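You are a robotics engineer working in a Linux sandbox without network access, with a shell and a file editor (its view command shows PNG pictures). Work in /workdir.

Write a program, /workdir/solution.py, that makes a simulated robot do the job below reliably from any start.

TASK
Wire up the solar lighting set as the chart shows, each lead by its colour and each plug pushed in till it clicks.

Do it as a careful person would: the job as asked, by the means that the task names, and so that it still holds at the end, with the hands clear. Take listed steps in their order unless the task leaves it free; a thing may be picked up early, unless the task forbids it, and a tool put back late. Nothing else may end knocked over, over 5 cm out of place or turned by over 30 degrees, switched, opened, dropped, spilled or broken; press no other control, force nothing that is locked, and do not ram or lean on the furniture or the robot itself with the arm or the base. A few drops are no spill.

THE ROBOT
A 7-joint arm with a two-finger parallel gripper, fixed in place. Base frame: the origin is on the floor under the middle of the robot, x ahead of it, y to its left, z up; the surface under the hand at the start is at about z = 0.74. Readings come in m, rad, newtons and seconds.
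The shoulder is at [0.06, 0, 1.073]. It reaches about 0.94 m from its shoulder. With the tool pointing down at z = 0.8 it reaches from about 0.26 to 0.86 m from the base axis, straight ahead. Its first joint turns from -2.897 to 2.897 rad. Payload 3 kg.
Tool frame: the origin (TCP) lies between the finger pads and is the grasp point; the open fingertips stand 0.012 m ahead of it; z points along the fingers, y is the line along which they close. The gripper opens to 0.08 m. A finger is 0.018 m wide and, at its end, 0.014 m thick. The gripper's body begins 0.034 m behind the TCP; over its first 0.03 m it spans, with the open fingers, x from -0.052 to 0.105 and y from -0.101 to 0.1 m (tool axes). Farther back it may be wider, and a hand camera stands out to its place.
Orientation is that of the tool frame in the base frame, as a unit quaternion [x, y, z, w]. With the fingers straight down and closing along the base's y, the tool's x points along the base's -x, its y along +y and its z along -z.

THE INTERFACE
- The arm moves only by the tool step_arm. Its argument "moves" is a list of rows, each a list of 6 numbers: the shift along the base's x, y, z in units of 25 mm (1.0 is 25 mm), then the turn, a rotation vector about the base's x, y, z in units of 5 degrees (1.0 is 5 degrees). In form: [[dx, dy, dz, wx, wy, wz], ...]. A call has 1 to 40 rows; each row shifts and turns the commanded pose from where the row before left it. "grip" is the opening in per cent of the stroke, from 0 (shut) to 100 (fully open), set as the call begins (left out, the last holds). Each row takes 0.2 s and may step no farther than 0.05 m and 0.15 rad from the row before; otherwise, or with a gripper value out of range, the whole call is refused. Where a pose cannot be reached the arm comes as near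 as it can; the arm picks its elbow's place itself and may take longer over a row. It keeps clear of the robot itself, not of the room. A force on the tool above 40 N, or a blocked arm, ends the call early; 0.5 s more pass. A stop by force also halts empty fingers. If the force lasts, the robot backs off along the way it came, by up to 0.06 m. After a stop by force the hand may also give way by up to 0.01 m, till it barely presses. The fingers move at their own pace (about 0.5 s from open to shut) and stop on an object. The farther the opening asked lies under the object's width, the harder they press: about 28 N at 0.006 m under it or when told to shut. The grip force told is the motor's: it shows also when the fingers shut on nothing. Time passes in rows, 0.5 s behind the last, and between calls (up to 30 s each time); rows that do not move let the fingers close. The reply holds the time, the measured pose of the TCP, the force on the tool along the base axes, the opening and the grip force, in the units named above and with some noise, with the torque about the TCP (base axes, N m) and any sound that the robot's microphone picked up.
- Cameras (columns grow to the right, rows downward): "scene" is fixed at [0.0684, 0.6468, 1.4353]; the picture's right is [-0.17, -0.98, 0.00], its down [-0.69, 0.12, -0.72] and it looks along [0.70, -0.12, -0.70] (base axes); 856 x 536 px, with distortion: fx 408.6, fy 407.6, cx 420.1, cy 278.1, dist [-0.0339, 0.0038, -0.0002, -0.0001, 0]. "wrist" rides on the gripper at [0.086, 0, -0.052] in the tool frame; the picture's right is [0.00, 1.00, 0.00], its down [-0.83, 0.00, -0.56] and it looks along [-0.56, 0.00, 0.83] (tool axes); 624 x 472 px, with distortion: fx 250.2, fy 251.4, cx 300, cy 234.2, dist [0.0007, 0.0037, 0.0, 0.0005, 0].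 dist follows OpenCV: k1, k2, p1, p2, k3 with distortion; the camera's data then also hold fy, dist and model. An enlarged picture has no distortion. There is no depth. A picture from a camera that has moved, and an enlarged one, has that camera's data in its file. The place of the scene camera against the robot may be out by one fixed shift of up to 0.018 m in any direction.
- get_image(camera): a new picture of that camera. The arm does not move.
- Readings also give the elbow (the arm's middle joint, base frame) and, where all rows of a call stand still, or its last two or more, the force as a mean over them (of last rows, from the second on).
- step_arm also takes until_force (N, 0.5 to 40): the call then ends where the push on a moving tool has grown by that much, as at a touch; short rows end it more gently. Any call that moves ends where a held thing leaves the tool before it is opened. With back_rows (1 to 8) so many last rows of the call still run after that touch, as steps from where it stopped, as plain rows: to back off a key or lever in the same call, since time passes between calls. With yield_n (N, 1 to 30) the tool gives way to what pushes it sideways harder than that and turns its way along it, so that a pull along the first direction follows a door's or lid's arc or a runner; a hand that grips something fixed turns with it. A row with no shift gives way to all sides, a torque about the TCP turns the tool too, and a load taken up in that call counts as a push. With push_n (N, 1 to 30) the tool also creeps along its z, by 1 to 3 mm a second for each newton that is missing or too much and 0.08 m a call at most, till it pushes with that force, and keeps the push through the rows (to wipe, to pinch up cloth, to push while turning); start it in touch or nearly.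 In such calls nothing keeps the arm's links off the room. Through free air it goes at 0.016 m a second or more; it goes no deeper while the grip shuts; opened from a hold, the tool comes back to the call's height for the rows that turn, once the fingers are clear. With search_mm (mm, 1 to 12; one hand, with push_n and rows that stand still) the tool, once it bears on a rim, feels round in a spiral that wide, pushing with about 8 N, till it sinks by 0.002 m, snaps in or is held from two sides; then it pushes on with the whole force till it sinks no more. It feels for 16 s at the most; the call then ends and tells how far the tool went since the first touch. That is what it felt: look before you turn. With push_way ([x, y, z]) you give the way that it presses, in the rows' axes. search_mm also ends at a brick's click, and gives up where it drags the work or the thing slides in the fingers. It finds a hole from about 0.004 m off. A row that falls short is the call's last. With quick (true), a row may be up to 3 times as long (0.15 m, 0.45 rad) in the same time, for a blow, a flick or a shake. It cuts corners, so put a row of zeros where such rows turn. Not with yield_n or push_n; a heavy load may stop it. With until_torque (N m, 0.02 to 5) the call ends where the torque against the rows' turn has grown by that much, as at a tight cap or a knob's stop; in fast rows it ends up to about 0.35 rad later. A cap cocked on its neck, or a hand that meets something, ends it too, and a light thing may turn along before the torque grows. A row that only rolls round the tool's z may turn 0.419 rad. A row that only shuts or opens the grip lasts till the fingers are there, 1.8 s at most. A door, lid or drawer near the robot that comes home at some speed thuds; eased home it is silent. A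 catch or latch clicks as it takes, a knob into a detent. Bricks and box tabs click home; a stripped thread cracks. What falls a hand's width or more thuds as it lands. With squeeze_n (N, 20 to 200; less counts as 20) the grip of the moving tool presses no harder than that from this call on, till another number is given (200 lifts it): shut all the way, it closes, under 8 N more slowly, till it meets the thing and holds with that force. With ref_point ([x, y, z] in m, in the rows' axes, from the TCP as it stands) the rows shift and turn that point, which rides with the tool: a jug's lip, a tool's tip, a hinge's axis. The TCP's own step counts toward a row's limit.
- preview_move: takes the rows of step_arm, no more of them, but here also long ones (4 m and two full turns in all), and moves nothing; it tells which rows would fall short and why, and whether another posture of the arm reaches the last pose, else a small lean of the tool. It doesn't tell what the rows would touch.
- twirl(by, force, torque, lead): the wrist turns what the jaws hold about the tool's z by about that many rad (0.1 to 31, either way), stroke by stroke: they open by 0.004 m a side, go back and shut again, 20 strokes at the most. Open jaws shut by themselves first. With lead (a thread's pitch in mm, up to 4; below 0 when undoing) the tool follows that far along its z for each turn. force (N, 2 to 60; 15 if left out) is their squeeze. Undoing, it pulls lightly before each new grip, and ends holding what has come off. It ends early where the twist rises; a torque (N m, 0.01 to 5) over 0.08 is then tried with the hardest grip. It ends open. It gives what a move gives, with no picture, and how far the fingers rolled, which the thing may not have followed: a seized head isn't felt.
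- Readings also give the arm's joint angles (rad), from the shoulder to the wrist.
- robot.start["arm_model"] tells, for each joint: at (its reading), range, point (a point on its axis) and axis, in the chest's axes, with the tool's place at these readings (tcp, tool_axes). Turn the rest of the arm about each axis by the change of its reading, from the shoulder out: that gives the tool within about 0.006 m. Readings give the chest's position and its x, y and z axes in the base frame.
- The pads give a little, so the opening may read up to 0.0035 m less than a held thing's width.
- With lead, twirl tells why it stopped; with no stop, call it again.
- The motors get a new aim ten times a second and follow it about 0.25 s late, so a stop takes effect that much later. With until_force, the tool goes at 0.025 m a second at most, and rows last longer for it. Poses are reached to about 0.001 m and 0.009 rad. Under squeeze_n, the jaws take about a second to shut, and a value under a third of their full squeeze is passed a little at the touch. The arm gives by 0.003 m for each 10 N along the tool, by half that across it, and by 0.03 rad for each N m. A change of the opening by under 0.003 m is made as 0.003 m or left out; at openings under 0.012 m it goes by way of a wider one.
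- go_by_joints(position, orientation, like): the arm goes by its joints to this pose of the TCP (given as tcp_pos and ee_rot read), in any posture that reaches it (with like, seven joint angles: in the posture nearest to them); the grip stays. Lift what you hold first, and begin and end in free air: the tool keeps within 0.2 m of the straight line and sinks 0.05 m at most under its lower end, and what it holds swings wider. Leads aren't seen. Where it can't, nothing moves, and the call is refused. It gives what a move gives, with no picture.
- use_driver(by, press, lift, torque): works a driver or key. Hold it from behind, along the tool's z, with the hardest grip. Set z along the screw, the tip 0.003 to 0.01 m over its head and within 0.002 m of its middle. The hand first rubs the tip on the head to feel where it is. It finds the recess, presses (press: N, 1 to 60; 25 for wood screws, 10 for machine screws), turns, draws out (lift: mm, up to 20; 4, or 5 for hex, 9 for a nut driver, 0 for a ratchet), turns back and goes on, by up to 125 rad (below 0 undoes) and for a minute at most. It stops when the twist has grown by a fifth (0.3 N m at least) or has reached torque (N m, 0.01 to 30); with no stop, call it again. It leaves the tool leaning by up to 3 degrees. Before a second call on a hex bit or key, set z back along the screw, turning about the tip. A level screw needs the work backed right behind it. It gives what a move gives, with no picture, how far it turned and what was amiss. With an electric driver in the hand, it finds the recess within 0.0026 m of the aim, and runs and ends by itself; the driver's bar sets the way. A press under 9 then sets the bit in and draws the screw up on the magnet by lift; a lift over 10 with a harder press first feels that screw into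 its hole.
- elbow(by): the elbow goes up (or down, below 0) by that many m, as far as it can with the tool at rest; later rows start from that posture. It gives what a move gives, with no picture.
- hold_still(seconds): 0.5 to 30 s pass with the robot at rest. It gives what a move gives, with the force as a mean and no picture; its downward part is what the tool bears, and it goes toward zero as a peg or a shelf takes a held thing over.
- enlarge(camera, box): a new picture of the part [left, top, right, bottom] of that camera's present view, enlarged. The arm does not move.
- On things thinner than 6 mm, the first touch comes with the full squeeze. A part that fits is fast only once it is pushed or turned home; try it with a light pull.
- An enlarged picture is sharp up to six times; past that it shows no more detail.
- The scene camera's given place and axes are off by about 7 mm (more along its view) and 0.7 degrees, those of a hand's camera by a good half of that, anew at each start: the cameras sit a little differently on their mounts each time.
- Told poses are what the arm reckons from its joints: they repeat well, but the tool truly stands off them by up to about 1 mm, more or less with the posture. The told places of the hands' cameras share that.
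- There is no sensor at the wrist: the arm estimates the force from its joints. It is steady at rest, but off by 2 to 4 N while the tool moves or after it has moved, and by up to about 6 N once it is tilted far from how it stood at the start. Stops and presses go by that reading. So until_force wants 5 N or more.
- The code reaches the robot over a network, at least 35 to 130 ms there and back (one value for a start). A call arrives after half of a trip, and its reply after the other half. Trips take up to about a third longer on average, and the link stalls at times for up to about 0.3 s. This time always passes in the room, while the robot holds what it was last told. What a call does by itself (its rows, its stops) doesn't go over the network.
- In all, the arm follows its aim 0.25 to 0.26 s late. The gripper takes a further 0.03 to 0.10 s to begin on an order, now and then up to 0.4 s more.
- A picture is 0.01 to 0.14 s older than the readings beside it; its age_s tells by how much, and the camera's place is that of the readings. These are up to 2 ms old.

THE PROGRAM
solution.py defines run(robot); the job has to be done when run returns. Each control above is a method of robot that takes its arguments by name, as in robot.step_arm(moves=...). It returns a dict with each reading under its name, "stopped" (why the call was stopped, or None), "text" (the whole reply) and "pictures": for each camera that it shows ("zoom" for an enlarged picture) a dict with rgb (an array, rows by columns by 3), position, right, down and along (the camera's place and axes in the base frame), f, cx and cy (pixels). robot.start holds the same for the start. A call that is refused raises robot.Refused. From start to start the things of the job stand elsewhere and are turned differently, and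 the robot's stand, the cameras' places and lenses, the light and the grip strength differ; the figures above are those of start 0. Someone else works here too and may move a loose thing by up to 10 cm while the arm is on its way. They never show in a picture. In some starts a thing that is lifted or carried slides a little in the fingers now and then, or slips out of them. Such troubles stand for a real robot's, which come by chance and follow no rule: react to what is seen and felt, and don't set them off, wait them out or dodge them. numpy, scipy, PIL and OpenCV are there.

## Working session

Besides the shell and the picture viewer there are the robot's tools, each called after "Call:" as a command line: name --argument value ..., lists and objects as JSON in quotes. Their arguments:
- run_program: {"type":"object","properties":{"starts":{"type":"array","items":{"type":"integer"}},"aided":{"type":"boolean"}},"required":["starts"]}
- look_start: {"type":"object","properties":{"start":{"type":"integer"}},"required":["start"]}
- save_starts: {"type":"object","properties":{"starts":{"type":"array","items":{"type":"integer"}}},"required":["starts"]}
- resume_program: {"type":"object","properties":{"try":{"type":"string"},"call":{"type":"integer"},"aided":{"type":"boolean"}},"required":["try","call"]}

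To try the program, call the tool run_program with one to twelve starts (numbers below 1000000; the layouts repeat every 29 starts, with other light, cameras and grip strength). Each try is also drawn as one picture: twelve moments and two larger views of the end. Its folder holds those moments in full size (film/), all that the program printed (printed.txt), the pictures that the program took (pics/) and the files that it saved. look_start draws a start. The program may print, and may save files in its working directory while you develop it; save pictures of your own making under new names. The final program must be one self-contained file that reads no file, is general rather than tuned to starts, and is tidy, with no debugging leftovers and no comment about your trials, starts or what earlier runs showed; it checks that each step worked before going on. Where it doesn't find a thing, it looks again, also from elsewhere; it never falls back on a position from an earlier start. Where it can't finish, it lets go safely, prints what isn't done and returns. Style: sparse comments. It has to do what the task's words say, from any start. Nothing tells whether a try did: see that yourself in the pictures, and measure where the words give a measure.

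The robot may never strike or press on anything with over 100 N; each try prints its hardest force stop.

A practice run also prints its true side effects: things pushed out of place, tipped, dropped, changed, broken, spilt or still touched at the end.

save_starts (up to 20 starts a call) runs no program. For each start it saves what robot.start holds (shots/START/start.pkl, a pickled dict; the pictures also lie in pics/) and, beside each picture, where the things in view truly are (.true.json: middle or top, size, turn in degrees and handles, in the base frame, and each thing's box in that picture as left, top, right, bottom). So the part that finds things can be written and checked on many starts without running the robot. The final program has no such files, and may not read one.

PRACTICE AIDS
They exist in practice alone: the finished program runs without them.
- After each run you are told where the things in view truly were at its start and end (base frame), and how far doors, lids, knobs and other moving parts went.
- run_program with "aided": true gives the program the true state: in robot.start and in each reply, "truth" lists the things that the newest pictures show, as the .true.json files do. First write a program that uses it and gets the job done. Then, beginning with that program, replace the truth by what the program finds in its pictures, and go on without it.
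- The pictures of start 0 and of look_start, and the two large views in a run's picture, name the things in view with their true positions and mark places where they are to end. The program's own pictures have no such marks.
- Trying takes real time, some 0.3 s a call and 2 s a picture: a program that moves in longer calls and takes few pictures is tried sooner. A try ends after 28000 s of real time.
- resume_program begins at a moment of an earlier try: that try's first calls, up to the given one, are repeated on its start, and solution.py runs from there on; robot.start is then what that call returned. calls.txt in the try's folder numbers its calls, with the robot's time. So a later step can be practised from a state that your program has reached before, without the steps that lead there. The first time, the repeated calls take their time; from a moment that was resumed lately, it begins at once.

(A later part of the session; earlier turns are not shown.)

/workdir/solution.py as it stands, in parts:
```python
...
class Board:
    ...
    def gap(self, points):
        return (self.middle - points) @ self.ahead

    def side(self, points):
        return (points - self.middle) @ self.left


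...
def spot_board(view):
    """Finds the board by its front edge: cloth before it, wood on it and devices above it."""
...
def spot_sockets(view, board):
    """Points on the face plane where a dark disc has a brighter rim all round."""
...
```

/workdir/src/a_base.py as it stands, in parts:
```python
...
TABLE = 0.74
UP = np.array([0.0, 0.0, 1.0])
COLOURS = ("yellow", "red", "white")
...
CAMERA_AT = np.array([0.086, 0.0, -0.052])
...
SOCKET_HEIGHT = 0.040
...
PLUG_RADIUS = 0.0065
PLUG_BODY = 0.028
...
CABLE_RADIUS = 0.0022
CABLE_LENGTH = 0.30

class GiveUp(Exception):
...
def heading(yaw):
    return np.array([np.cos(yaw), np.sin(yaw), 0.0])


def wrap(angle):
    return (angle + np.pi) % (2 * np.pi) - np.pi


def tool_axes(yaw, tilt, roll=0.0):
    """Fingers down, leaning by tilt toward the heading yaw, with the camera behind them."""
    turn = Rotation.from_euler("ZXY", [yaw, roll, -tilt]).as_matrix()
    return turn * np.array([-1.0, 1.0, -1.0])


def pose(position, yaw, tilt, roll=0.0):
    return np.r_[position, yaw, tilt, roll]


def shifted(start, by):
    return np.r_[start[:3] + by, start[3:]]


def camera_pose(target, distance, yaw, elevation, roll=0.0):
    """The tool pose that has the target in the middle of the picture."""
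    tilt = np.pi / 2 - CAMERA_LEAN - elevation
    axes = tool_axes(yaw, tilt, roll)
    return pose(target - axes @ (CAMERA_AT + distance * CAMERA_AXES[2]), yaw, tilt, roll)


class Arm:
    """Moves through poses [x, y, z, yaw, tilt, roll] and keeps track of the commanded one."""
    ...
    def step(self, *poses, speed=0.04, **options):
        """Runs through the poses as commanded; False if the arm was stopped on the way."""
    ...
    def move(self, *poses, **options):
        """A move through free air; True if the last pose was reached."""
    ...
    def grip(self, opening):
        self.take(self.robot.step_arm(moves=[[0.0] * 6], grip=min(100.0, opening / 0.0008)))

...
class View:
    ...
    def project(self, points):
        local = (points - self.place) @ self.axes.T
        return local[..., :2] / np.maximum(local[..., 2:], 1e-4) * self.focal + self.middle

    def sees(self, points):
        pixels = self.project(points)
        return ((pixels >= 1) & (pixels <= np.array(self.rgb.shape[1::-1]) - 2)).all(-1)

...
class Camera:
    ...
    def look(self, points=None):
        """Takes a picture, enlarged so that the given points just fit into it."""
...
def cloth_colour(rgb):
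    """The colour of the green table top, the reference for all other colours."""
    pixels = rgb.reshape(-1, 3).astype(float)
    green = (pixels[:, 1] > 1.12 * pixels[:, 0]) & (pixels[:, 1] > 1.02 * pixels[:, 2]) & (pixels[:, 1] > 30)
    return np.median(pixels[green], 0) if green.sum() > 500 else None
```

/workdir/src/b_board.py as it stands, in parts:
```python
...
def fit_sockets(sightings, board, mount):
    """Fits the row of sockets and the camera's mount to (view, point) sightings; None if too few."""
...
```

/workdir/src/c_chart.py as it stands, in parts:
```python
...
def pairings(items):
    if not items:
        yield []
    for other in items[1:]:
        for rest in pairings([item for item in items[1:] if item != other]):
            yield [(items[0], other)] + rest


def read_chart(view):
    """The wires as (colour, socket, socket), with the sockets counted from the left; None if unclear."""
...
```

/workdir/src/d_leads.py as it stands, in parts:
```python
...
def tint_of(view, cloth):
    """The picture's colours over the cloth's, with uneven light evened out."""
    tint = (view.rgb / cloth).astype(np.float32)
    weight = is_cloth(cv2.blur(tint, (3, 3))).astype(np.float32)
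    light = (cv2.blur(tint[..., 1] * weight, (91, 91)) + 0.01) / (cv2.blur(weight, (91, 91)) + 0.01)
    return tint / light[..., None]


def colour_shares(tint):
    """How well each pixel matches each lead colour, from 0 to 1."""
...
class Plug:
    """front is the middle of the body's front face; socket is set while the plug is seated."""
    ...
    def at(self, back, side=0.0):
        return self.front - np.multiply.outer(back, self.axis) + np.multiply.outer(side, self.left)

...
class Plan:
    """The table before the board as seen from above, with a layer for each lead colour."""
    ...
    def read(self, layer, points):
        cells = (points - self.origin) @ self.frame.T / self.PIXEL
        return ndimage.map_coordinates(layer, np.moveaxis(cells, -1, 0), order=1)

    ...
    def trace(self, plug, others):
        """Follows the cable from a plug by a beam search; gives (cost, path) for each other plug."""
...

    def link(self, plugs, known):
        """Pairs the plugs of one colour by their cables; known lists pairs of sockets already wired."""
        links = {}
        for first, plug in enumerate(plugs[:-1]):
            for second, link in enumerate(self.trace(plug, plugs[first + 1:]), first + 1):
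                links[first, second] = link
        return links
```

View /workdir/tmp/a.png

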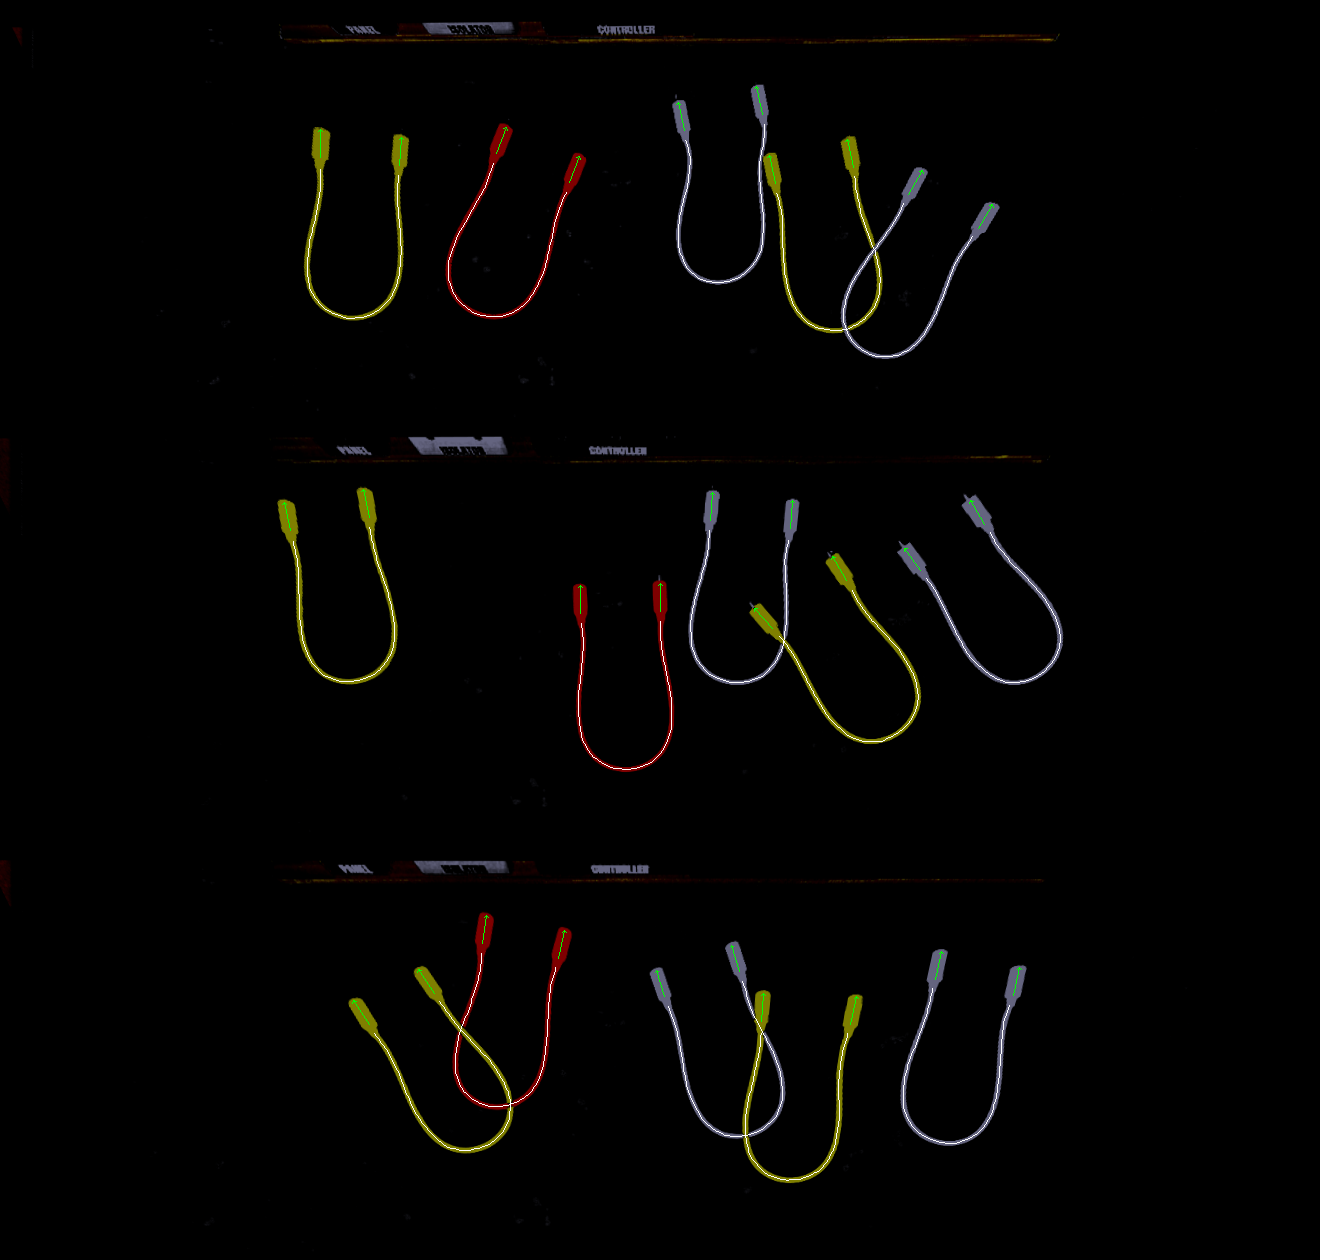

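```bash
cd /workdir && sed -i 's/^CABLE_LENGTH = 0.30/CABLE_LENGTH = 0.355/' src/a_base.py && python3 - <<'E'
s=open('src/d_leads.py').read()
i=s.index('    def link(self')
s=s[:i]+'''    def link(self, plugs):
        """Pairs the plugs of one colour by their cables."""
        links = {}
        for first, plug in enumerate(plugs[:-1]):
            for second, link in enumerate(self.trace(plug, plugs[first + 1:]), first + 1):
                links[first, second] = link
        numbers = list(range(len(plugs) + len(plugs) % 2))
        pairs = min(pairings(numbers), key=lambda pairs: sum(min(links.get(pair, [30])[0], 30) for pair in pairs))
        for first, second in pairs:
            cost, path = links.get((first, second), (np.inf, None))
            if cost < 30 or len(plugs) == 2:
                plugs[first].mate, plugs[second].mate = plugs[second], plugs[first]
            if cost < 30:
                plugs[first].cable, plugs[second].cable = path, path[::-1]


def body_points(plug, places, radius):
    """places are rows of (back, left, up), the last two in radii."""
    return plug.at(places[:, 0], radius * places[:, 1]) + radius * places[:, 2:] * np.cross(plug.axis, plug.left)


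def outline(plug, view):
    """Places on the outline of the plug's body as the view shows it, and its normals in the picture."""
    angles = np.linspace(0, 2 * np.pi, 36, endpoint=False)
    rims = np.array([(back, np.cos(angle), np.sin(angle)) for back in (0.0, PLUG_BODY) for angle in angles])
    pixels = view.project(body_points(plug, rims, PLUG_RADIUS))
    scale = view.focal[0] / np.linalg.norm(plug.front - view.place)
    hull = cv2.convexHull(pixels.astype(np.float32), returnPoints=False).ravel()
    places, normals = [], []
    for first, second in zip(hull, np.roll(hull, -1)):
        run = pixels[second] - pixels[first]
        normal = np.array([run[1], -run[0]]) / np.linalg.norm(run)
        count = max(1, int(np.linalg.norm(run) / scale / 0.001))
        for share in (np.arange(count) + 0.5) / count:
            places.append(rims[first] + share * (rims[second] - rims[first]))
            normals.append(normal * np.sign(normal @ (pixels[first] - pixels.mean(0))))
    places, normals = np.array(places), np.array(normals)
    points = body_points(plug, places, PLUG_RADIUS)
    boot = view.project(plug.at(PLUG_BODY + np.linspace(0.0, 0.015, 8)))
    keep = view.sees(points) & (np.linalg.norm(view.project(points)[:, None] - boot, axis=2).min(1) > 0.005 * scale)
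    return places[keep], normals[keep], scale


def fit_plug(plug, views, cloth, spread):
    """Fits the plug's outline to the views; spread is the doubt (back, left, up, yaw, pitch) beforehand.

    Gives the fitted plug and the share of its outline that lies on an edge of its colour.
    """
    shares = [cv2.GaussianBlur(colour_shares(tint_of(view, cloth))[plug.colour], (0, 0), 1.0) for view in views]

    def varied(values):
        middle = plug.at(PLUG_BODY / 2 + values[0], values[1]) + values[2] * UP
        moved = Plug(plug.colour, middle, plug.yaw + values[3], plug.pitch + values[4], plug.socket)
        moved.front = moved.at(-PLUG_BODY / 2)
        return moved

    def misses(values, edges):
        return np.concatenate([((view.project(body_points(varied(values), places, PLUG_RADIUS + values[5])) - found)
                                * normals).sum(1) / scale for view, places, normals, found, scale in edges])

    values, doubt = np.zeros(6), np.r_[spread, 0.0002]
    for reach in (0.005, 0.003, 0.0015, 0.001):
        edges, total = [], 0
        for view, share in zip(views, shares):
            places, normals, scale = outline(varied(values), view)
            steps = np.arange(-reach * scale, reach * scale, 0.25)
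            lines = (view.project(body_points(varied(values), places, PLUG_RADIUS))[:, None]
                     + steps[:, None] * normals[:, None])
            profile = ndimage.map_coordinates(share, np.moveaxis(lines, -1, 0)[::-1], order=1, mode="nearest")
            fall = -ndimage.gaussian_filter1d(profile, 4.0, axis=1, order=1)
            best = (fall * (1 - 0.3 * (steps / steps[0]) ** 2)).argmax(1)
            clear = fall.max(1) > 0.02
            edges.append((view, places[clear], normals[clear], lines[np.arange(len(best)), best][clear], scale))
            total += len(places)
        if sum(len(edge[1]) for edge in edges) < 12:
            return plug, 0.0
        values = least_squares(lambda values: np.r_[misses(values, edges) / (0.2 * reach), 0.7 * values / doubt],
                               values, loss="soft_l1", x_scale=doubt).x
    return varied(values), (np.abs(misses(values, edges)) < 0.0005).sum() / total
'''
open('src/d_leads.py','w').write(s)
E
cat > src/e_job.py <<'E'


# The grasp leans so that the hand clears the devices ahead and its camera clears the table behind.
GRASP_TILT = np.radians(31.5)
GRASP_BACK = 0.024
GRASP_RISE = 0.0093
OPENING = 0.024
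CARRY_HEIGHT = TABLE + 0.075


class Job:
    def __init__(self, robot):
        self.arm = Arm(robot)
        self.camera = Camera(self.arm)
        self.board, self.wires, self.posture = None, None, None
        self.seated = {}

    def station(self, gap=0.30, side=0.0):
        tilt = np.radians(-12)
        return pose(self.board.at(gap, side, 0.45) - tool_axes(self.board.yaw, tilt) @ CAMERA_AT, self.board.yaw, tilt)

    def find_board(self):
        for yaw in (0.0, 0.6, -0.6, 1.2, -1.2):
            self.arm.move(pose(0.42 * heading(yaw) + 1.15 * UP, yaw, 0.1), grip=100)
            for _ in range(4):
                view = self.camera.look()
                earlier, self.board = self.board, spot_board(view)
                if self.board is None:
                    break
                if earlier and np.linalg.norm(earlier.middle - self.board.middle) < 0.03:
                    self.arm.move(self.station())
                    self.camera.cloth = cloth_colour(view.rgb)
                    self.posture = self.arm.reply["joint angles"]
                    return
                self.arm.move(self.station())
        raise GiveUp("the board with the devices was not found")

    def read_wires(self):
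        board = self.board
        for distance, turn, elevation, half in ((0.42, 0.0, 0.21, 0.26), (0.38, 0.0, 0.35, 0.24),
                                                (0.42, 0.15, 0.3, 0.3), (0.42, -0.15, 0.3, 0.3)):
            self.arm.move(camera_pose(board.at(-0.21, 0, 0.21), distance, board.yaw + turn, elevation))
            self.wires = read_chart(self.camera.look([board.at(-0.21, side, height) for side in (-half, half)
                                                      for height in (0.06, 0.27)]))
            if self.wires:
                return
        raise GiveUp("the chart could not be read")

    def locate_sockets(self):
        board, sightings = self.board, []
        for stops in (np.linspace(0.365, -0.365, 5), np.linspace(-0.42, 0.42, 6), np.linspace(0.4, -0.4, 7)):
            for number, share in enumerate(stops):
                target, sign = board.at(0, share * board.length, SOCKET_HEIGHT), (-1) ** number
                for distance, turn, elevation, roll in ((0.21, 0.3, 0.4, 0.35), (0.26, -0.3, 0.8, -0.35))[::sign]:
                    self.arm.move(camera_pose(target, distance, board.yaw + sign * turn, elevation, roll))
                    view = self.camera.look([target - 0.11 * board.left, target + 0.11 * board.left])
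                    sightings += [(view, point) for point in spot_sockets(view, board)]
            fit = fit_sockets(sightings, board, self.camera.mount)
            if fit:
                self.board, self.camera.mount = fit
                return
        raise GiveUp("the ten sockets were not found")

    def home(self, socket, colour):
        return Plug(colour, self.board.sockets[socket], self.board.yaw, socket=socket)

    def survey(self):
        arm, board = self.arm, self.board
        arm.move(self.station())
        views = [self.camera.look([board.at(gap, side) for gap in (-0.04, 0.42) for side in (-0.02 * sign, 0.56 * sign)])
                 for sign in (-1, 1)]
        plan = Plan(views, board, self.camera.cloth)
        plugs = []
        for colour in COLOURS:
            ends = [self.home(socket, colour) for socket in self.seated if self.seated[socket] == colour]
            wanted = 2 * sum(wire[0] == colour for wire in self.wires) - len(ends)
            if wanted:
                ends = plan.plugs(colour, wanted) + ends
                plan.link(ends)
            plugs += ends
        return plan, plugs

    def target(self, plug):
        """The socket for a loose plug, by the chart."""
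        wires = [wire[1:] for wire in self.wires if wire[0] == plug.colour]
        if plug.mate.socket is not None:
            return next(sum(wire) - plug.mate.socket for wire in wires if plug.mate.socket in wire)
        middle = (plug.front + plug.mate.front) / 2
        wire = min((wire for wire in wires if not set(wire) & set(self.seated)),
                   key=lambda wire: np.linalg.norm(self.board.sockets[list(wire)].mean(0) - middle))
        return wire[0] if self.board.side(plug.front) > self.board.side(plug.mate.front) else wire[1]

    def inspect(self, plug):
        """The plug's exact pose from two close views; None if it isn't where it was seen."""
        middle, views = plug.at(PLUG_BODY / 2), []
        above = np.sin(1.08) * UP - np.cos(1.08) * self.board.ahead
        for swing in (0.32, -0.32):
            way = Rotation.from_rotvec(swing * plug.axis).apply(above)
            turn = np.clip(wrap(np.arctan2(-way[1], -way[0]) - self.board.yaw), -0.7, 0.7)
            self.arm.move(camera_pose(middle, 0.24, self.board.yaw + turn, np.arcsin(way[2])))
            views.append(self.camera.look(plug.patch([-0.02, 0.06], [-0.04, 0.04])))
        fitted, quality = fit_plug(plug, views, self.camera.cloth, [0.004, 0.004, 0.003, 0.15, 0.1])
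        return fitted if quality > 0.55 else None

    def pick(self, plug):
        arm = self.arm
        yaw = self.board.yaw + wrap(plug.yaw - self.board.yaw)
        tilt = min(GRASP_TILT + plug.pitch, np.radians(33))
        grasp = pose(plug.at(GRASP_BACK) + GRASP_RISE * np.cross(plug.axis, plug.left), yaw, tilt)
        grasp[2] = max(grasp[2], TABLE + 0.0006 + 0.012 * np.cos(tilt) + 0.009 * np.sin(tilt))
        arm.move(shifted(grasp, 0.13 * UP), shifted(grasp, 0.03 * UP), grip=OPENING / 0.0008)
        arm.step(grasp, speed=0.008, until_force=12)
        arm.grip(0.0)
        self.held = (plug.colour, arm.axes.T @ (plug.front - arm.tcp), arm.now[4] - plug.pitch)
        if not 0.0095 < arm.width < 0.0135:
            return False
        lifted = arm.now.copy()
        lifted[2] = CARRY_HEIGHT
        arm.move(lifted, speed=0.02)
        return 0.0095 < arm.width < 0.0135

    def in_hand(self):
        colour, front, tilt = self.held
        return Plug(colour, self.arm.tcp + self.arm.axes @ front, self.arm.now[3], self.arm.now[4] - tilt)

    def before(self, socket, gap):
        _, front, tilt = self.held
        tilt = max(tilt, np.radians(30))
        place = self.board.sockets[socket] - gap * self.board.ahead
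        return pose(place - tool_axes(self.board.yaw, tilt) @ front, self.board.yaw, tilt)

    def insert(self, socket):
        arm, board = self.arm, self.board
        over = self.before(socket, 0.05)
        over[2] = CARRY_HEIGHT
        arm.move(over, self.before(socket, 0.022), speed=0.02)
        plug = self.in_hand()
        view = self.camera.look(plug.patch([0.0, PLUG_BODY], [-0.01, 0.01]))
        fit_plug(plug, [view], self.camera.cloth, [0.002, 0.0005, 0.003, 0.01, 0.03])
        arm.step(self.before(socket, 0.012))
        arm.sounds = ""
        arm.step(self.before(socket, -0.007), speed=0.003, until_force=24)
        clicked = "snap" in arm.sounds
        if clicked:
            arm.aim = arm.now.copy() if arm.reply["stopped"] else arm.aim
            if not arm.reply["stopped"]:
                arm.step(pose(arm.now[:3] * [1, 1, 0] + arm.aim[2] * UP, *arm.aim[3:]))
            self.seated[socket] = plug.colour
        else:
            arm.step(self.before(socket, 0.03))
        return clicked

    def let_go(self):
        arm = self.arm
        arm.grip(OPENING)
        arm.move(shifted(arm.aim, -0.03 * arm.axes[:, 2]), shifted(arm.aim, 0.12 * UP - 0.05 * self.board.ahead))

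    def put_down(self):
        arm = self.arm
        spot = shifted(arm.aim, -0.04 * self.board.ahead)
        low = spot.copy()
        low[2] = TABLE + 0.019
        arm.step(spot, low, speed=0.015)
        self.let_go()

    def wire_up(self):
        self.find_board()
        self.read_wires()
        self.locate_sockets()
        for _ in range(14):
            plan, plugs = self.survey()
            loose = [plug for plug in plugs if plug.socket is None and plug.mate]
            if not loose:
                return
            plug = min(loose, key=lambda plug: (plug.mate.socket is None, self.board.side(plug.front + plug.mate.front),
                                                -np.linalg.norm(plug.mate.front - self.board.sockets[self.target(plug)]) * 0
                                                + np.linalg.norm(plug.front - self.board.sockets[self.target(plug)])
                                                - np.linalg.norm(plug.mate.front - self.board.sockets[self.target(plug)])))
            socket = self.target(plug)
            plug = self.inspect(plug)
            if plug is None:
                continue
            if self.pick(plug) and not self.insert(socket):
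                self.put_down()
            else:
                self.let_go()


def run(robot):
    job = Job(robot)
    try:
        job.wire_up()
    except GiveUp as reason:
        print("Not done:", reason)
E
cat > shim.py <<'E'


import pickle, time
np.set_printoptions(linewidth=200, suppress=True, precision=4)
LOG = []; TRUTH = [None]; NCALL = [0]
class Spy:
    def __init__(s, r): s.r = r; s.start = r.start; s.Refused = r.Refused; s.t = 0
    def __getattr__(s, n):
        f = getattr(s.r, n)
        def g(**k):
            o = f(**k); NCALL[0] += 1
            if o.get('truth'): TRUTH[0] = o['truth']
            if 't' in o: s.t = o['t']
            if n != 'preview_move' and 'tcp_pos' in o:
                LOG.append(('call', NCALL[0], n, {a: b for a, b in o.items() if a not in ('pictures', 'truth')}))
                if o.get('stopped') or o.get('heard') or 'out of reach' in o['text']:
                    print('   #%d %s stopped=%s heard=%s F=%s w=%.4f %s' % (NCALL[0], n, str(o.get('stopped'))[:70], o.get('heard'), o['ft_force'], o['gripper_width'], 'REACH' if 'out of reach' in o['text'] else ''))
            return o
        return g
def patch(owner, name, after):
    f = owner[name] if isinstance(owner, dict) else getattr(owner, name)
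    def g(*a, **k):
        o = f(*a, **k); after(o, *a, **k); return o
    owner.__setitem__(name, g) if isinstance(owner, dict) else setattr(owner, name, g)
JOB = [None]
def show(p):
    if p is None: return 'None'
    b = JOB[0].board
    return '%s[g%.1f s%.1f z%.1f y%.1f p%.1f]' % (p.colour[0].upper(), b.gap(p.front) * 1e3, b.side(p.front) * 1e3, (p.front[2] - TABLE) * 1e3, np.degrees(wrap(p.yaw - b.yaw)), np.degrees(p.pitch))
def plain(p): return (p.colour, p.front, p.yaw, p.pitch, p.socket)
def truth_of(p):
    t = TRUTH[0]
    if not t: return ''
    t = t['things'] if isinstance(t, dict) else t
    c = p.at(.0155); ts = [x for x in t if x['name'] == p.colour + ' plug']
    if not ts: return ''
    x = min(ts, key=lambda x: np.linalg.norm(np.array(x['centre']) - c)); d = c - np.array(x['centre'])
    return 'err(fwd %.1f lat %.1f z %.1f yaw %.1f) tilt %s' % (d @ p.axis * 1e3, d @ p.left * 1e3, d[2] * 1e3, np.degrees(wrap(p.yaw - np.radians(x['yaw'] + 90))), x.get('tilt'))
def a_look(v, cam, points=None):
    v.call = NCALL[0]; LOG.append(('view', v.call, {k: x for k, x in v.__dict__.items() if k != 'rgb'}, TRUTH[0]))
patch(Camera, 'look', a_look)
def a_fit(o, plug, views, cloth, spread, **k):
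    LOG.append(('fit', [v.call for v in views], plain(plug), plain(o[0]), o[1], spread))
    print('  fit #%s %s -> %s q=%.2f %s' % (views[-1].call, show(plug), show(o[0]), o[1], truth_of(o[0])))
patch(globals(), 'fit_plug', a_fit)
def a_survey(o, job, *a, **k):
    LOG.append(('survey', NCALL[0], dict(job.seated), [plain(p) for p in o[1]]))
    print('survey #%d t=%.0f seated=%s q=%s' % (NCALL[0], job.arm.robot.t, sorted(job.seated), np.round(job.arm.reply['joint angles'], 2)))
    for p in o[1]:
        if p.socket is None and (p.mate is None or p.cable is None): print('   unlinked', show(p), p.mate is not None)
patch(Job, 'survey', a_survey)
def a_sock(o, job):
    LOG.append(('board', dict(job.board.__dict__), job.camera.mount, job.camera.cloth, job.wires))
    print('board', job.board.middle, '%.2f' % np.degrees(job.board.yaw), 'mount', job.camera.mount * 1e3, 'cloth', job.camera.cloth, '#', NCALL[0])
patch(Job, 'locate_sockets', a_sock)
patch(Job, 'pick', lambda o, job, *a, **k: print('  pick #%d' % NCALL[0], o, 'w=%.4f' % job.arm.width))
patch(Job, 'insert', lambda o, job, socket, *a, **k: print('  insert #%d' % NCALL[0], socket, o, show(job.in_hand()) if job.held else None, job.arm.force))
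patch(Job, '__init__', lambda o, job, robot: JOB.__setitem__(0, job))
_run = run
def run(robot):
    t = time.time()
    try: _run(Spy(robot))
    finally:
        pickle.dump(LOG, open('log.pkl', 'wb'))
        print('END seated', sorted(JOB[0].seated), 'calls', NCALL[0], 'real %.0f' % (time.time() - t))
E
cat > build.sh <<'E'
#!/bin/bash
cd /workdir; cat src/[a-y]_*.py > final.py
if [ "$1" = final ]; then cp final.py solution.py; else cat final.py shim.py $1 > solution.py; fi
python3 -m py_compile solution.py && wc -l solution.py
E
chmod +x build.sh; ./build.sh
```

```text
880 solution.py
```

Call:
run_program --starts '[0]' --aided true

```text
start 0: the program ran to its end; ended at 271 s after 194 calls; force stops 0; side effects: none; picture: runs/011_start0/film.png
truly, at the start (base frame, m): yellow lead middle [0.515, -0.214, 0.743]; yellow plug middle [0.61, -0.155, 0.746], turned -78.0 degrees; yellow plug middle [0.626, -0.233, 0.746], turned -79.0 degrees; yellow lead middle [0.526, 0.265, 0.743]; yellow plug middle [0.634, 0.297, 0.746], turned -95.0 degrees; yellow plug middle [0.628, 0.217, 0.746], turned -95.0 degrees; red lead middle [0.526, 0.118, 0.743]; red plug middle [0.639, 0.117, 0.746], turned -112.0 degrees; red plug middle [0.609, 0.042, 0.746], turned -112.0 degrees; white lead middle [0.486, -0.28, 0.745]; white plug middle [0.596, -0.295, 0.747], turned -118.0 degrees; white plug middle [0.562, -0.366, 0.746], turned -121.0 degrees; white lead middle [0.565, -0.107, 0.743]; white plug middle [0.662, -0.064, 0.746], turned -79.0 degrees; white plug middle [0.678, -0.142, 0.746], turned -79.0 degrees
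truly, at the end (base frame, m): yellow lead middle [0.622, 0.082, 0.761]; yellow plug middle [0.726, 0.118, 0.78], turned -90.0 degrees; yellow plug middle [0.726, 0.04, 0.78], turned -91.0 degrees; yellow lead middle [0.623, 0.2, 0.761]; yellow plug middle [0.726, 0.244, 0.78], turned -88.0 degrees; yellow plug middle [0.725, 0.162, 0.781], turned -90.0 degrees; red lead middle [0.526, 0.118, 0.743]; red plug middle [0.639, 0.117, 0.747], turned -112.0 degrees; red plug middle [0.609, 0.042, 0.747], turned -112.0 degrees; white lead middle [0.623, -0.325, 0.761]; white plug middle [0.726, -0.292, 0.78], turned -90.0 degrees; white plug middle [0.726, -0.365, 0.781], turned -91.0 degrees; white lead middle [0.63, -0.146, 0.758]; white plug middle [0.726, -0.06, 0.779], turned -90.0 degrees; white plug middle [0.726, -0.248, 0.78], turned -90.0 degrees
0.86 -1.18  2.07 -0.68  1.69  0.53]
   unlinked R[g85.9 s154.2 z6.5 y-20.2 p0.0] False
  fit #124 W[g62.5 s-13.7 z6.5 y41.7 p0.0] -> W[g62.3 s-14.1 z6.2 y40.9 p-0.2] q=0.99 err(fwd -0.8 lat -0.0 z -0.7 yaw -0.1) tilt 90
  pick #128 True w=0.0115
  fit #130 W[g21.9 s-15.8 z37.9 y-0.1 p-0.2] -> W[g20.7 s-16.2 z38.9 y0.6 p0.3] q=0.51 err(fwd 1.2 lat 0.3 z 0.8 yaw 0.7) tilt 90
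   #132 step_arm stopped=None heard=snap F=[-13.0, -1.1, -1.3] w=0.0115 
  insert #133 5 True W[g-2.7 s-15.2 z38.7 y-0.3 p-0.3] [ 1.  -1.7 -2.9]
survey #138 t=193 seated=[2, 3, 5, 7, 8, 9] q=[ 1.52 -0.95 -1.18  2.06 -0.73  1.74  0.57]
   unlinked R[g85.9 s154.2 z6.5 y-20.2 p0.0] False
  fit #142 Y[g96.0 s258.9 z6.5 y-4.7 p0.0] -> Y[g95.0 s260.1 z4.4 y-4.7 p-0.1] q=1.00 err(fwd -0.2 lat 1.1 z -1.5 yaw 0.3) tilt 90
  pick #147 True w=0.0115
  fit #149 Y[g21.9 s206.9 z40.8 y-0.2 p0.0] -> Y[g21.3 s208.5 z43.2 y1.7 p0.6] q=0.75 err(fwd 0.6 lat 1.7 z 0.1 yaw 1.8) tilt 90
   #151 step_arm stopped=stopped in row 7: the force on the tool changed by as much as was aske heard=None F=[3.3, -2.3, -1.7] w=0.0115 
  insert #152 1 False Y[g30.9 s205.5 z41.0 y0.1 p0.2] [ 3.8 -1.3 -1.1]
survey #158 t=220 seated=[2, 3, 5, 7, 8, 9] q=[ 1.5  -0.92 -1.18  2.06 -0.72  1.72  0.55]
   unlinked R[g85.9 s154.2 z6.5 y-20.2 p0.0] False
  fit #162 Y[g71.0 s205.1 z6.5 y0.5 p0.0] -> Y[g71.9 s206.3 z5.2 y1.1 p-0.3] q=1.00 err(fwd -1.0 lat 0.8 z -1.7 yaw 0.1) tilt 90
  pick #166 True w=0.0119
  fit #168 Y[g22.7 s205.8 z40.6 y0.2 p0.2] -> Y[g21.4 s206.6 z42.1 y2.7 p1.8] q=0.78 err(fwd 0.6 lat 1.6 z -0.4 yaw 2.7) tilt 90
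   #170 step_arm stopped=None heard=snap F=[-10.0, -3.0, -2.0] w=0.0119 
  insert #171 1 True Y[g-2.2 s206.9 z40.1 y0.4 p0.0] [ 2.   0.2 -5. ]
survey #176 t=244 seated=[1, 2, 3, 5, 7, 8, 9] q=[ 1.47 -0.87 -1.18  2.06 -0.68  1.7   0.52]
   unlinked R[g85.9 s154.2 z6.5 y-20.2 p0.0] False
  fit #180 Y[g83.0 s352.3 z6.5 y31.4 p0.0] -> Y[g85.2 s352.0 z6.3 y29.1 p-0.2] q=1.00 err(fwd -1.2 lat 0.8 z -0.6 yaw 0.1) tilt 90
  pick #184 True w=0.0115
  fit #186 Y[g22.3 s286.5 z40.2 y0.4 p-0.1] -> Y[g19.0 s286.1 z41.0 y1.2 p2.7] q=0.67 err(fwd 1.9 lat 1.5 z 0.3 yaw 0.2) tilt 90
   #188 step_arm stopped=None heard=snap F=[-11.9, -1.3, -0.6] w=0.0119 
  insert #189 0 True Y[g-1.5 s289.8 z40.1 y0.7 p-0.1] [ 4.8  2.1 -2.6]
survey #194 t=270 seated=[0, 1, 2, 3, 5, 7, 8, 9] q=[ 1.5  -0.92 -1.18  2.06 -0.72  1.74  0.55]
   unlinked R[g86.9 s155.2 z6.5 y-20.2 p0.0] False
END seated [0, 1, 2, 3, 5, 7, 8, 9] calls 194 real 317
```

```bash
cd /workdir && head -c 6500 runs/011_start0/printed.txt; ls runs/011_start0/pics | tail -4; tail -3 runs/011_start0/calls.txt | cut -c1-200
```

```text
board [ 0.7384 -0.0432  0.74  ] 0.02 mount [ -3.2994 -40.7452 -87.439   -1.4859   5.2128   4.0163] cloth [59. 73. 58.] # 27
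survey #30 t=36 seated=[] q=[ 1.66  0.64 -1.99  2.1   0.48  1.54 -0.54]
  fit #34 W[g129.3 s-260.0 z6.5 y-25.3 p0.0] -> W[g129.7 s-258.6 z5.8 y-27.4 p-2.3] q=1.00 err(fwd -0.9 lat -0.2 z -0.6 yaw 0.6) tilt 88
  pick #38 True w=0.0119
  fit #40 W[g21.3 s-248.0 z40.8 y-0.1 p0.1] -> W[g20.0 s-245.0 z41.0 y2.6 p0.4] q=0.45 err(fwd 0.1 lat 1.0 z -0.2 yaw 3.7) tilt 91
   #42 step_arm stopped=None heard=snap F=[-13.6, 0.1, 0.3] w=0.0119 
  insert #43 8 True W[g-1.9 s-249.4 z39.8 y-0.3 p-0.1] [ 1.1 -3.2 -3.2]
survey #48 t=61 seated=[8] q=[ 1.67  0.61 -1.99  2.09  0.46  1.54 -0.52]
  fit #52 W[g159.3 s-372.3 z6.5 y-61.4 p0.0] -> W[g159.5 s-366.6 z6.1 y-60.5 p0.1] q=0.89 err(fwd -1.2 lat 1.2 z -0.9 yaw 0.6) tilt 90
  pick #56 True w=0.0119
  fit #58 W[g20.5 s-319.9 z41.9 y0.1 p-0.1] -> W[g19.5 s-317.6 z42.6 y1.5 p-0.5] q=0.68 err(fwd 0.7 lat 1.7 z -0.3 yaw 1.6) tilt 90
   #60 step_arm stopped=None heard=snap F=[-14.9, 0.1, -2.1] w=0.0119 
  insert #61 9 True W[g-1.5 s-322.1 z40.5 y0.0 p-0.3] [-1.7 -2.8 -5. ]
survey #66 t=89 seated=[8, 9] q=[ 1.66  0.61 -1.98  2.09  0.46  1.54 -0.52]
  fit #70 Y[g114.2 s-109.4 z6.5 y10.8 p0.0] -> Y[g114.4 s-108.2 z5.4 y11.5 p-0.5] q=1.00 err(fwd -1.0 lat 0.6 z -0.5 yaw -0.4) tilt 90
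   #72 step_arm stopped=stopped in row 4: the force on the tool changed by as much as was aske heard=None F=[1.8, -2.4, 2.6] w=0.0238 
  pick #74 True w=0.0115
  fit #76 Y[g21.0 s163.7 z40.6 y-0.1 p0.0] -> Y[g21.1 s166.7 z40.6 y0.7 p-2.3] q=0.84 err(fwd -0.2 lat 1.2 z 0.3 yaw 1.8) tilt 91
   #78 step_arm stopped=None heard=snap F=[-14.5, -7.8, -0.6] w=0.0115 
  insert #79 2 True Y[g-2.5 s159.8 z38.7 y-0.1 p-0.4] [-1.6 -4.4 -1.5]
survey #84 t=116 seated=[2, 8, 9] q=[ 1.85  0.43 -2.08  2.1   0.3   1.48 -0.37]
  fit #88 Y[g123.6 s-137.3 z6.5 y-71.7 p0.0] -> Y[g124.1 s-136.1 z6.5 y-73.3 p-1.0] q=0.98 err(fwd -1.4 lat 0.4 z -0.2 yaw -0.3) tilt 89
  pick #92 True w=0.0119
  fit #94 Y[g21.7 s84.7 z38.9 y-0.5 p-0.2] -> Y[g21.7 s86.7 z39.4 y0.3 p0.3] q=0.70 err(fwd -1.8 lat 1.4 z 0.3 yaw 2.4) tilt 90
   #96 step_arm stopped=None heard=snap F=[-20.1, -6.9, 0.2] w=0.0119 
  insert #97 3 True Y[g-1.5 s83.4 z39.5 y-0.5 p-0.5] [-2.6 -3.9 -1.8]
survey #102 t=144 seated=[2, 3, 8, 9] q=[ 1.59 -1.09 -1.16  2.04 -0.83  1.84  0.66]
   unlinked R[g85.9 s154.2 z6.5 y-20.2 p0.0] False
  fit #106 W[g44.5 s-86.2 z6.5 y15.9 p0.0] -> W[g46.6 s-83.3 z5.9 y19.4 p-0.4] q=0.99 err(fwd -0.6 lat 0.5 z -1.0 yaw 0.4) tilt 90
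  pick #110 True w=0.0115
  fit #112 W[g21.8 s-203.7 z38.4 y-0.4 p-0.3] -> W[g19.7 s-201.6 z40.0 y0.8 p2.7] q=0.51 err(fwd 1.4 lat 0.9 z 0.2 yaw 0.9) tilt 90
   #114 step_arm stopped=None heard=snap F=[-13.0, -5.2, -0.2] w=0.0115 
  insert #115 7 True W[g-2.4 s-205.4 z38.7 y-0.4 p-0.5] [ 1.  -5.6 -2. ]
survey #120 t=168 seated=[2, 3, 7, 8, 9] q=[ 1.47 -0.86 -1.18  2.07 -0.68  1.69  0.53]
   unlinked R[g85.9 s154.2 z6.5 y-20.2 p0.0] False
  fit #124 W[g62.5 s-13.7 z6.5 y41.7 p0.0] -> W[g62.3 s-14.1 z6.2 y40.9 p-0.2] q=0.99 err(fwd -0.8 lat -0.0 z -0.7 yaw -0.1) tilt 90
  pick #128 True w=0.0115
  fit #130 W[g21.9 s-15.8 z37.9 y-0.1 p-0.2] -> W[g20.7 s-16.2 z38.9 y0.6 p0.3] q=0.51 err(fwd 1.2 lat 0.3 z 0.8 yaw 0.7) tilt 90
   #132 step_arm stopped=None heard=snap F=[-13.0, -1.1, -1.3] w=0.0115 
  insert #133 5 True W[g-2.7 s-15.2 z38.7 y-0.3 p-0.3] [ 1.  -1.7 -2.9]
survey #138 t=193 seated=[2, 3, 5, 7, 8, 9] q=[ 1.52 -0.95 -1.18  2.06 -0.73  1.74  0.57]
   unlinked R[g85.9 s154.2 z6.5 y-20.2 p0.0] False
  fit #142 Y[g96.0 s258.9 z6.5 y-4.7 p0.0] -> Y[g95.0 s260.1 z4.4 y-4.7 p-0.1] q=1.00 err(fwd -0.2 lat 1.1 z -1.5 yaw 0.3) tilt 90
  pick #147 True w=0.0115
  fit #149 Y[g21.9 s206.9 z40.8 y-0.2 p0.0] -> Y[g21.3 s208.5 z43.2 y1.7 p0.6] q=0.75 err(fwd 0.6 lat 1.7 z 0.1 yaw 1.8) tilt 90
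   #151 step_arm stopped=stopped in row 7: the force on the tool changed by as much as was aske heard=None F=[3.3, -2.3, -1.7] w=0.0115 
  insert #152 1 False Y[g30.9 s205.5 z41.0 y0.1 p0.2] [ 3.8 -1.3 -1.1]
survey #158 t=220 seated=[2, 3, 5, 7, 8, 9] q=[ 1.5  -0.92 -1.18  2.06 -0.72  1.72  0.55]
   unlinked R[g85.9 s154.2 z6.5 y-20.2 p0.0] False
  fit #162 Y[g71.0 s205.1 z6.5 y0.5 p0.0] -> Y[g71.9 s206.3 z5.2 y1.1 p-0.3] q=1.00 err(fwd -1.0 lat 0.8 z -1.7 yaw 0.1) tilt 90
  pick #166 True w=0.0119
  fit #168 Y[g22.7 s205.8 z40.6 y0.2 p0.2] -> Y[g21.4 s206.6 z42.1 y2.7 p1.8] q=0.78 err(fwd 0.6 lat 1.6 z -0.4 yaw 2.7) tilt 90
   #170 step_arm stopped=None heard=snap F=[-10.0, -3.0, -2.0] w=0.0119 
  insert #171 1 True Y[g-2.2 s206.9 z40.1 y0.4 p0.0] [ 2.   0.2 -5. ]
survey #176 t=244 seated=[1, 2, 3, 5, 7, 8, 9] q=[ 1.47 -0.87 -1.18  2.06 -0.68  1.7   0.52]
   unlinked R[g85.9 s154.2 z6.5 y-20.2 p0.0] False
  fit #180 Y[g83.0 s352.3 z6.5 y31.4 p0.0] -> Y[g85.2 s352.0 z6.3 y29.1 p-0.2] q=1.00 err(fwd -1.2 lat 0.8 z -0.6 yaw 0.1) tilt 90
  pick #184 True w=0.0115
  fit #186 Y[g22.3 s286.5 z40.2 y0.4 p-0.1] -> Y[g19.0 s286.1 z41.0 y1.2 p2.7] q=0.67 err(fwd 1.9 lat 1.5 z 0.3 yaw 0.2) tilt 90
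   #188 step_arm stopped=None heard=snap F=[-11.9, -1.3, -0.6] w=0.0119 
  insert #189 0 True Y[g-1.5 s289.8 z40.1 y0.7 p-0.1] [ 4.8  2.1 -2.6]
survey #194 t=270 seated=[0, 1, 2, 3, 5, 7, 8, 9] q=[ 1.5  -0.92 -1.18  2.06 -0.72  1.74  0.55]
   unlinked R[g86.9 s155.2 z6.5 y-20.2 p0.0] False
END seated [0, 1, 2, 3, 5, 7, 8, 9] calls 194 real 317
226_zoom.json
226_zoom.png
227_zoom.json
227_zoom.png
192 270.5 s step_arm
193 270.6 s enlarge
194 270.7 s enlarge
```

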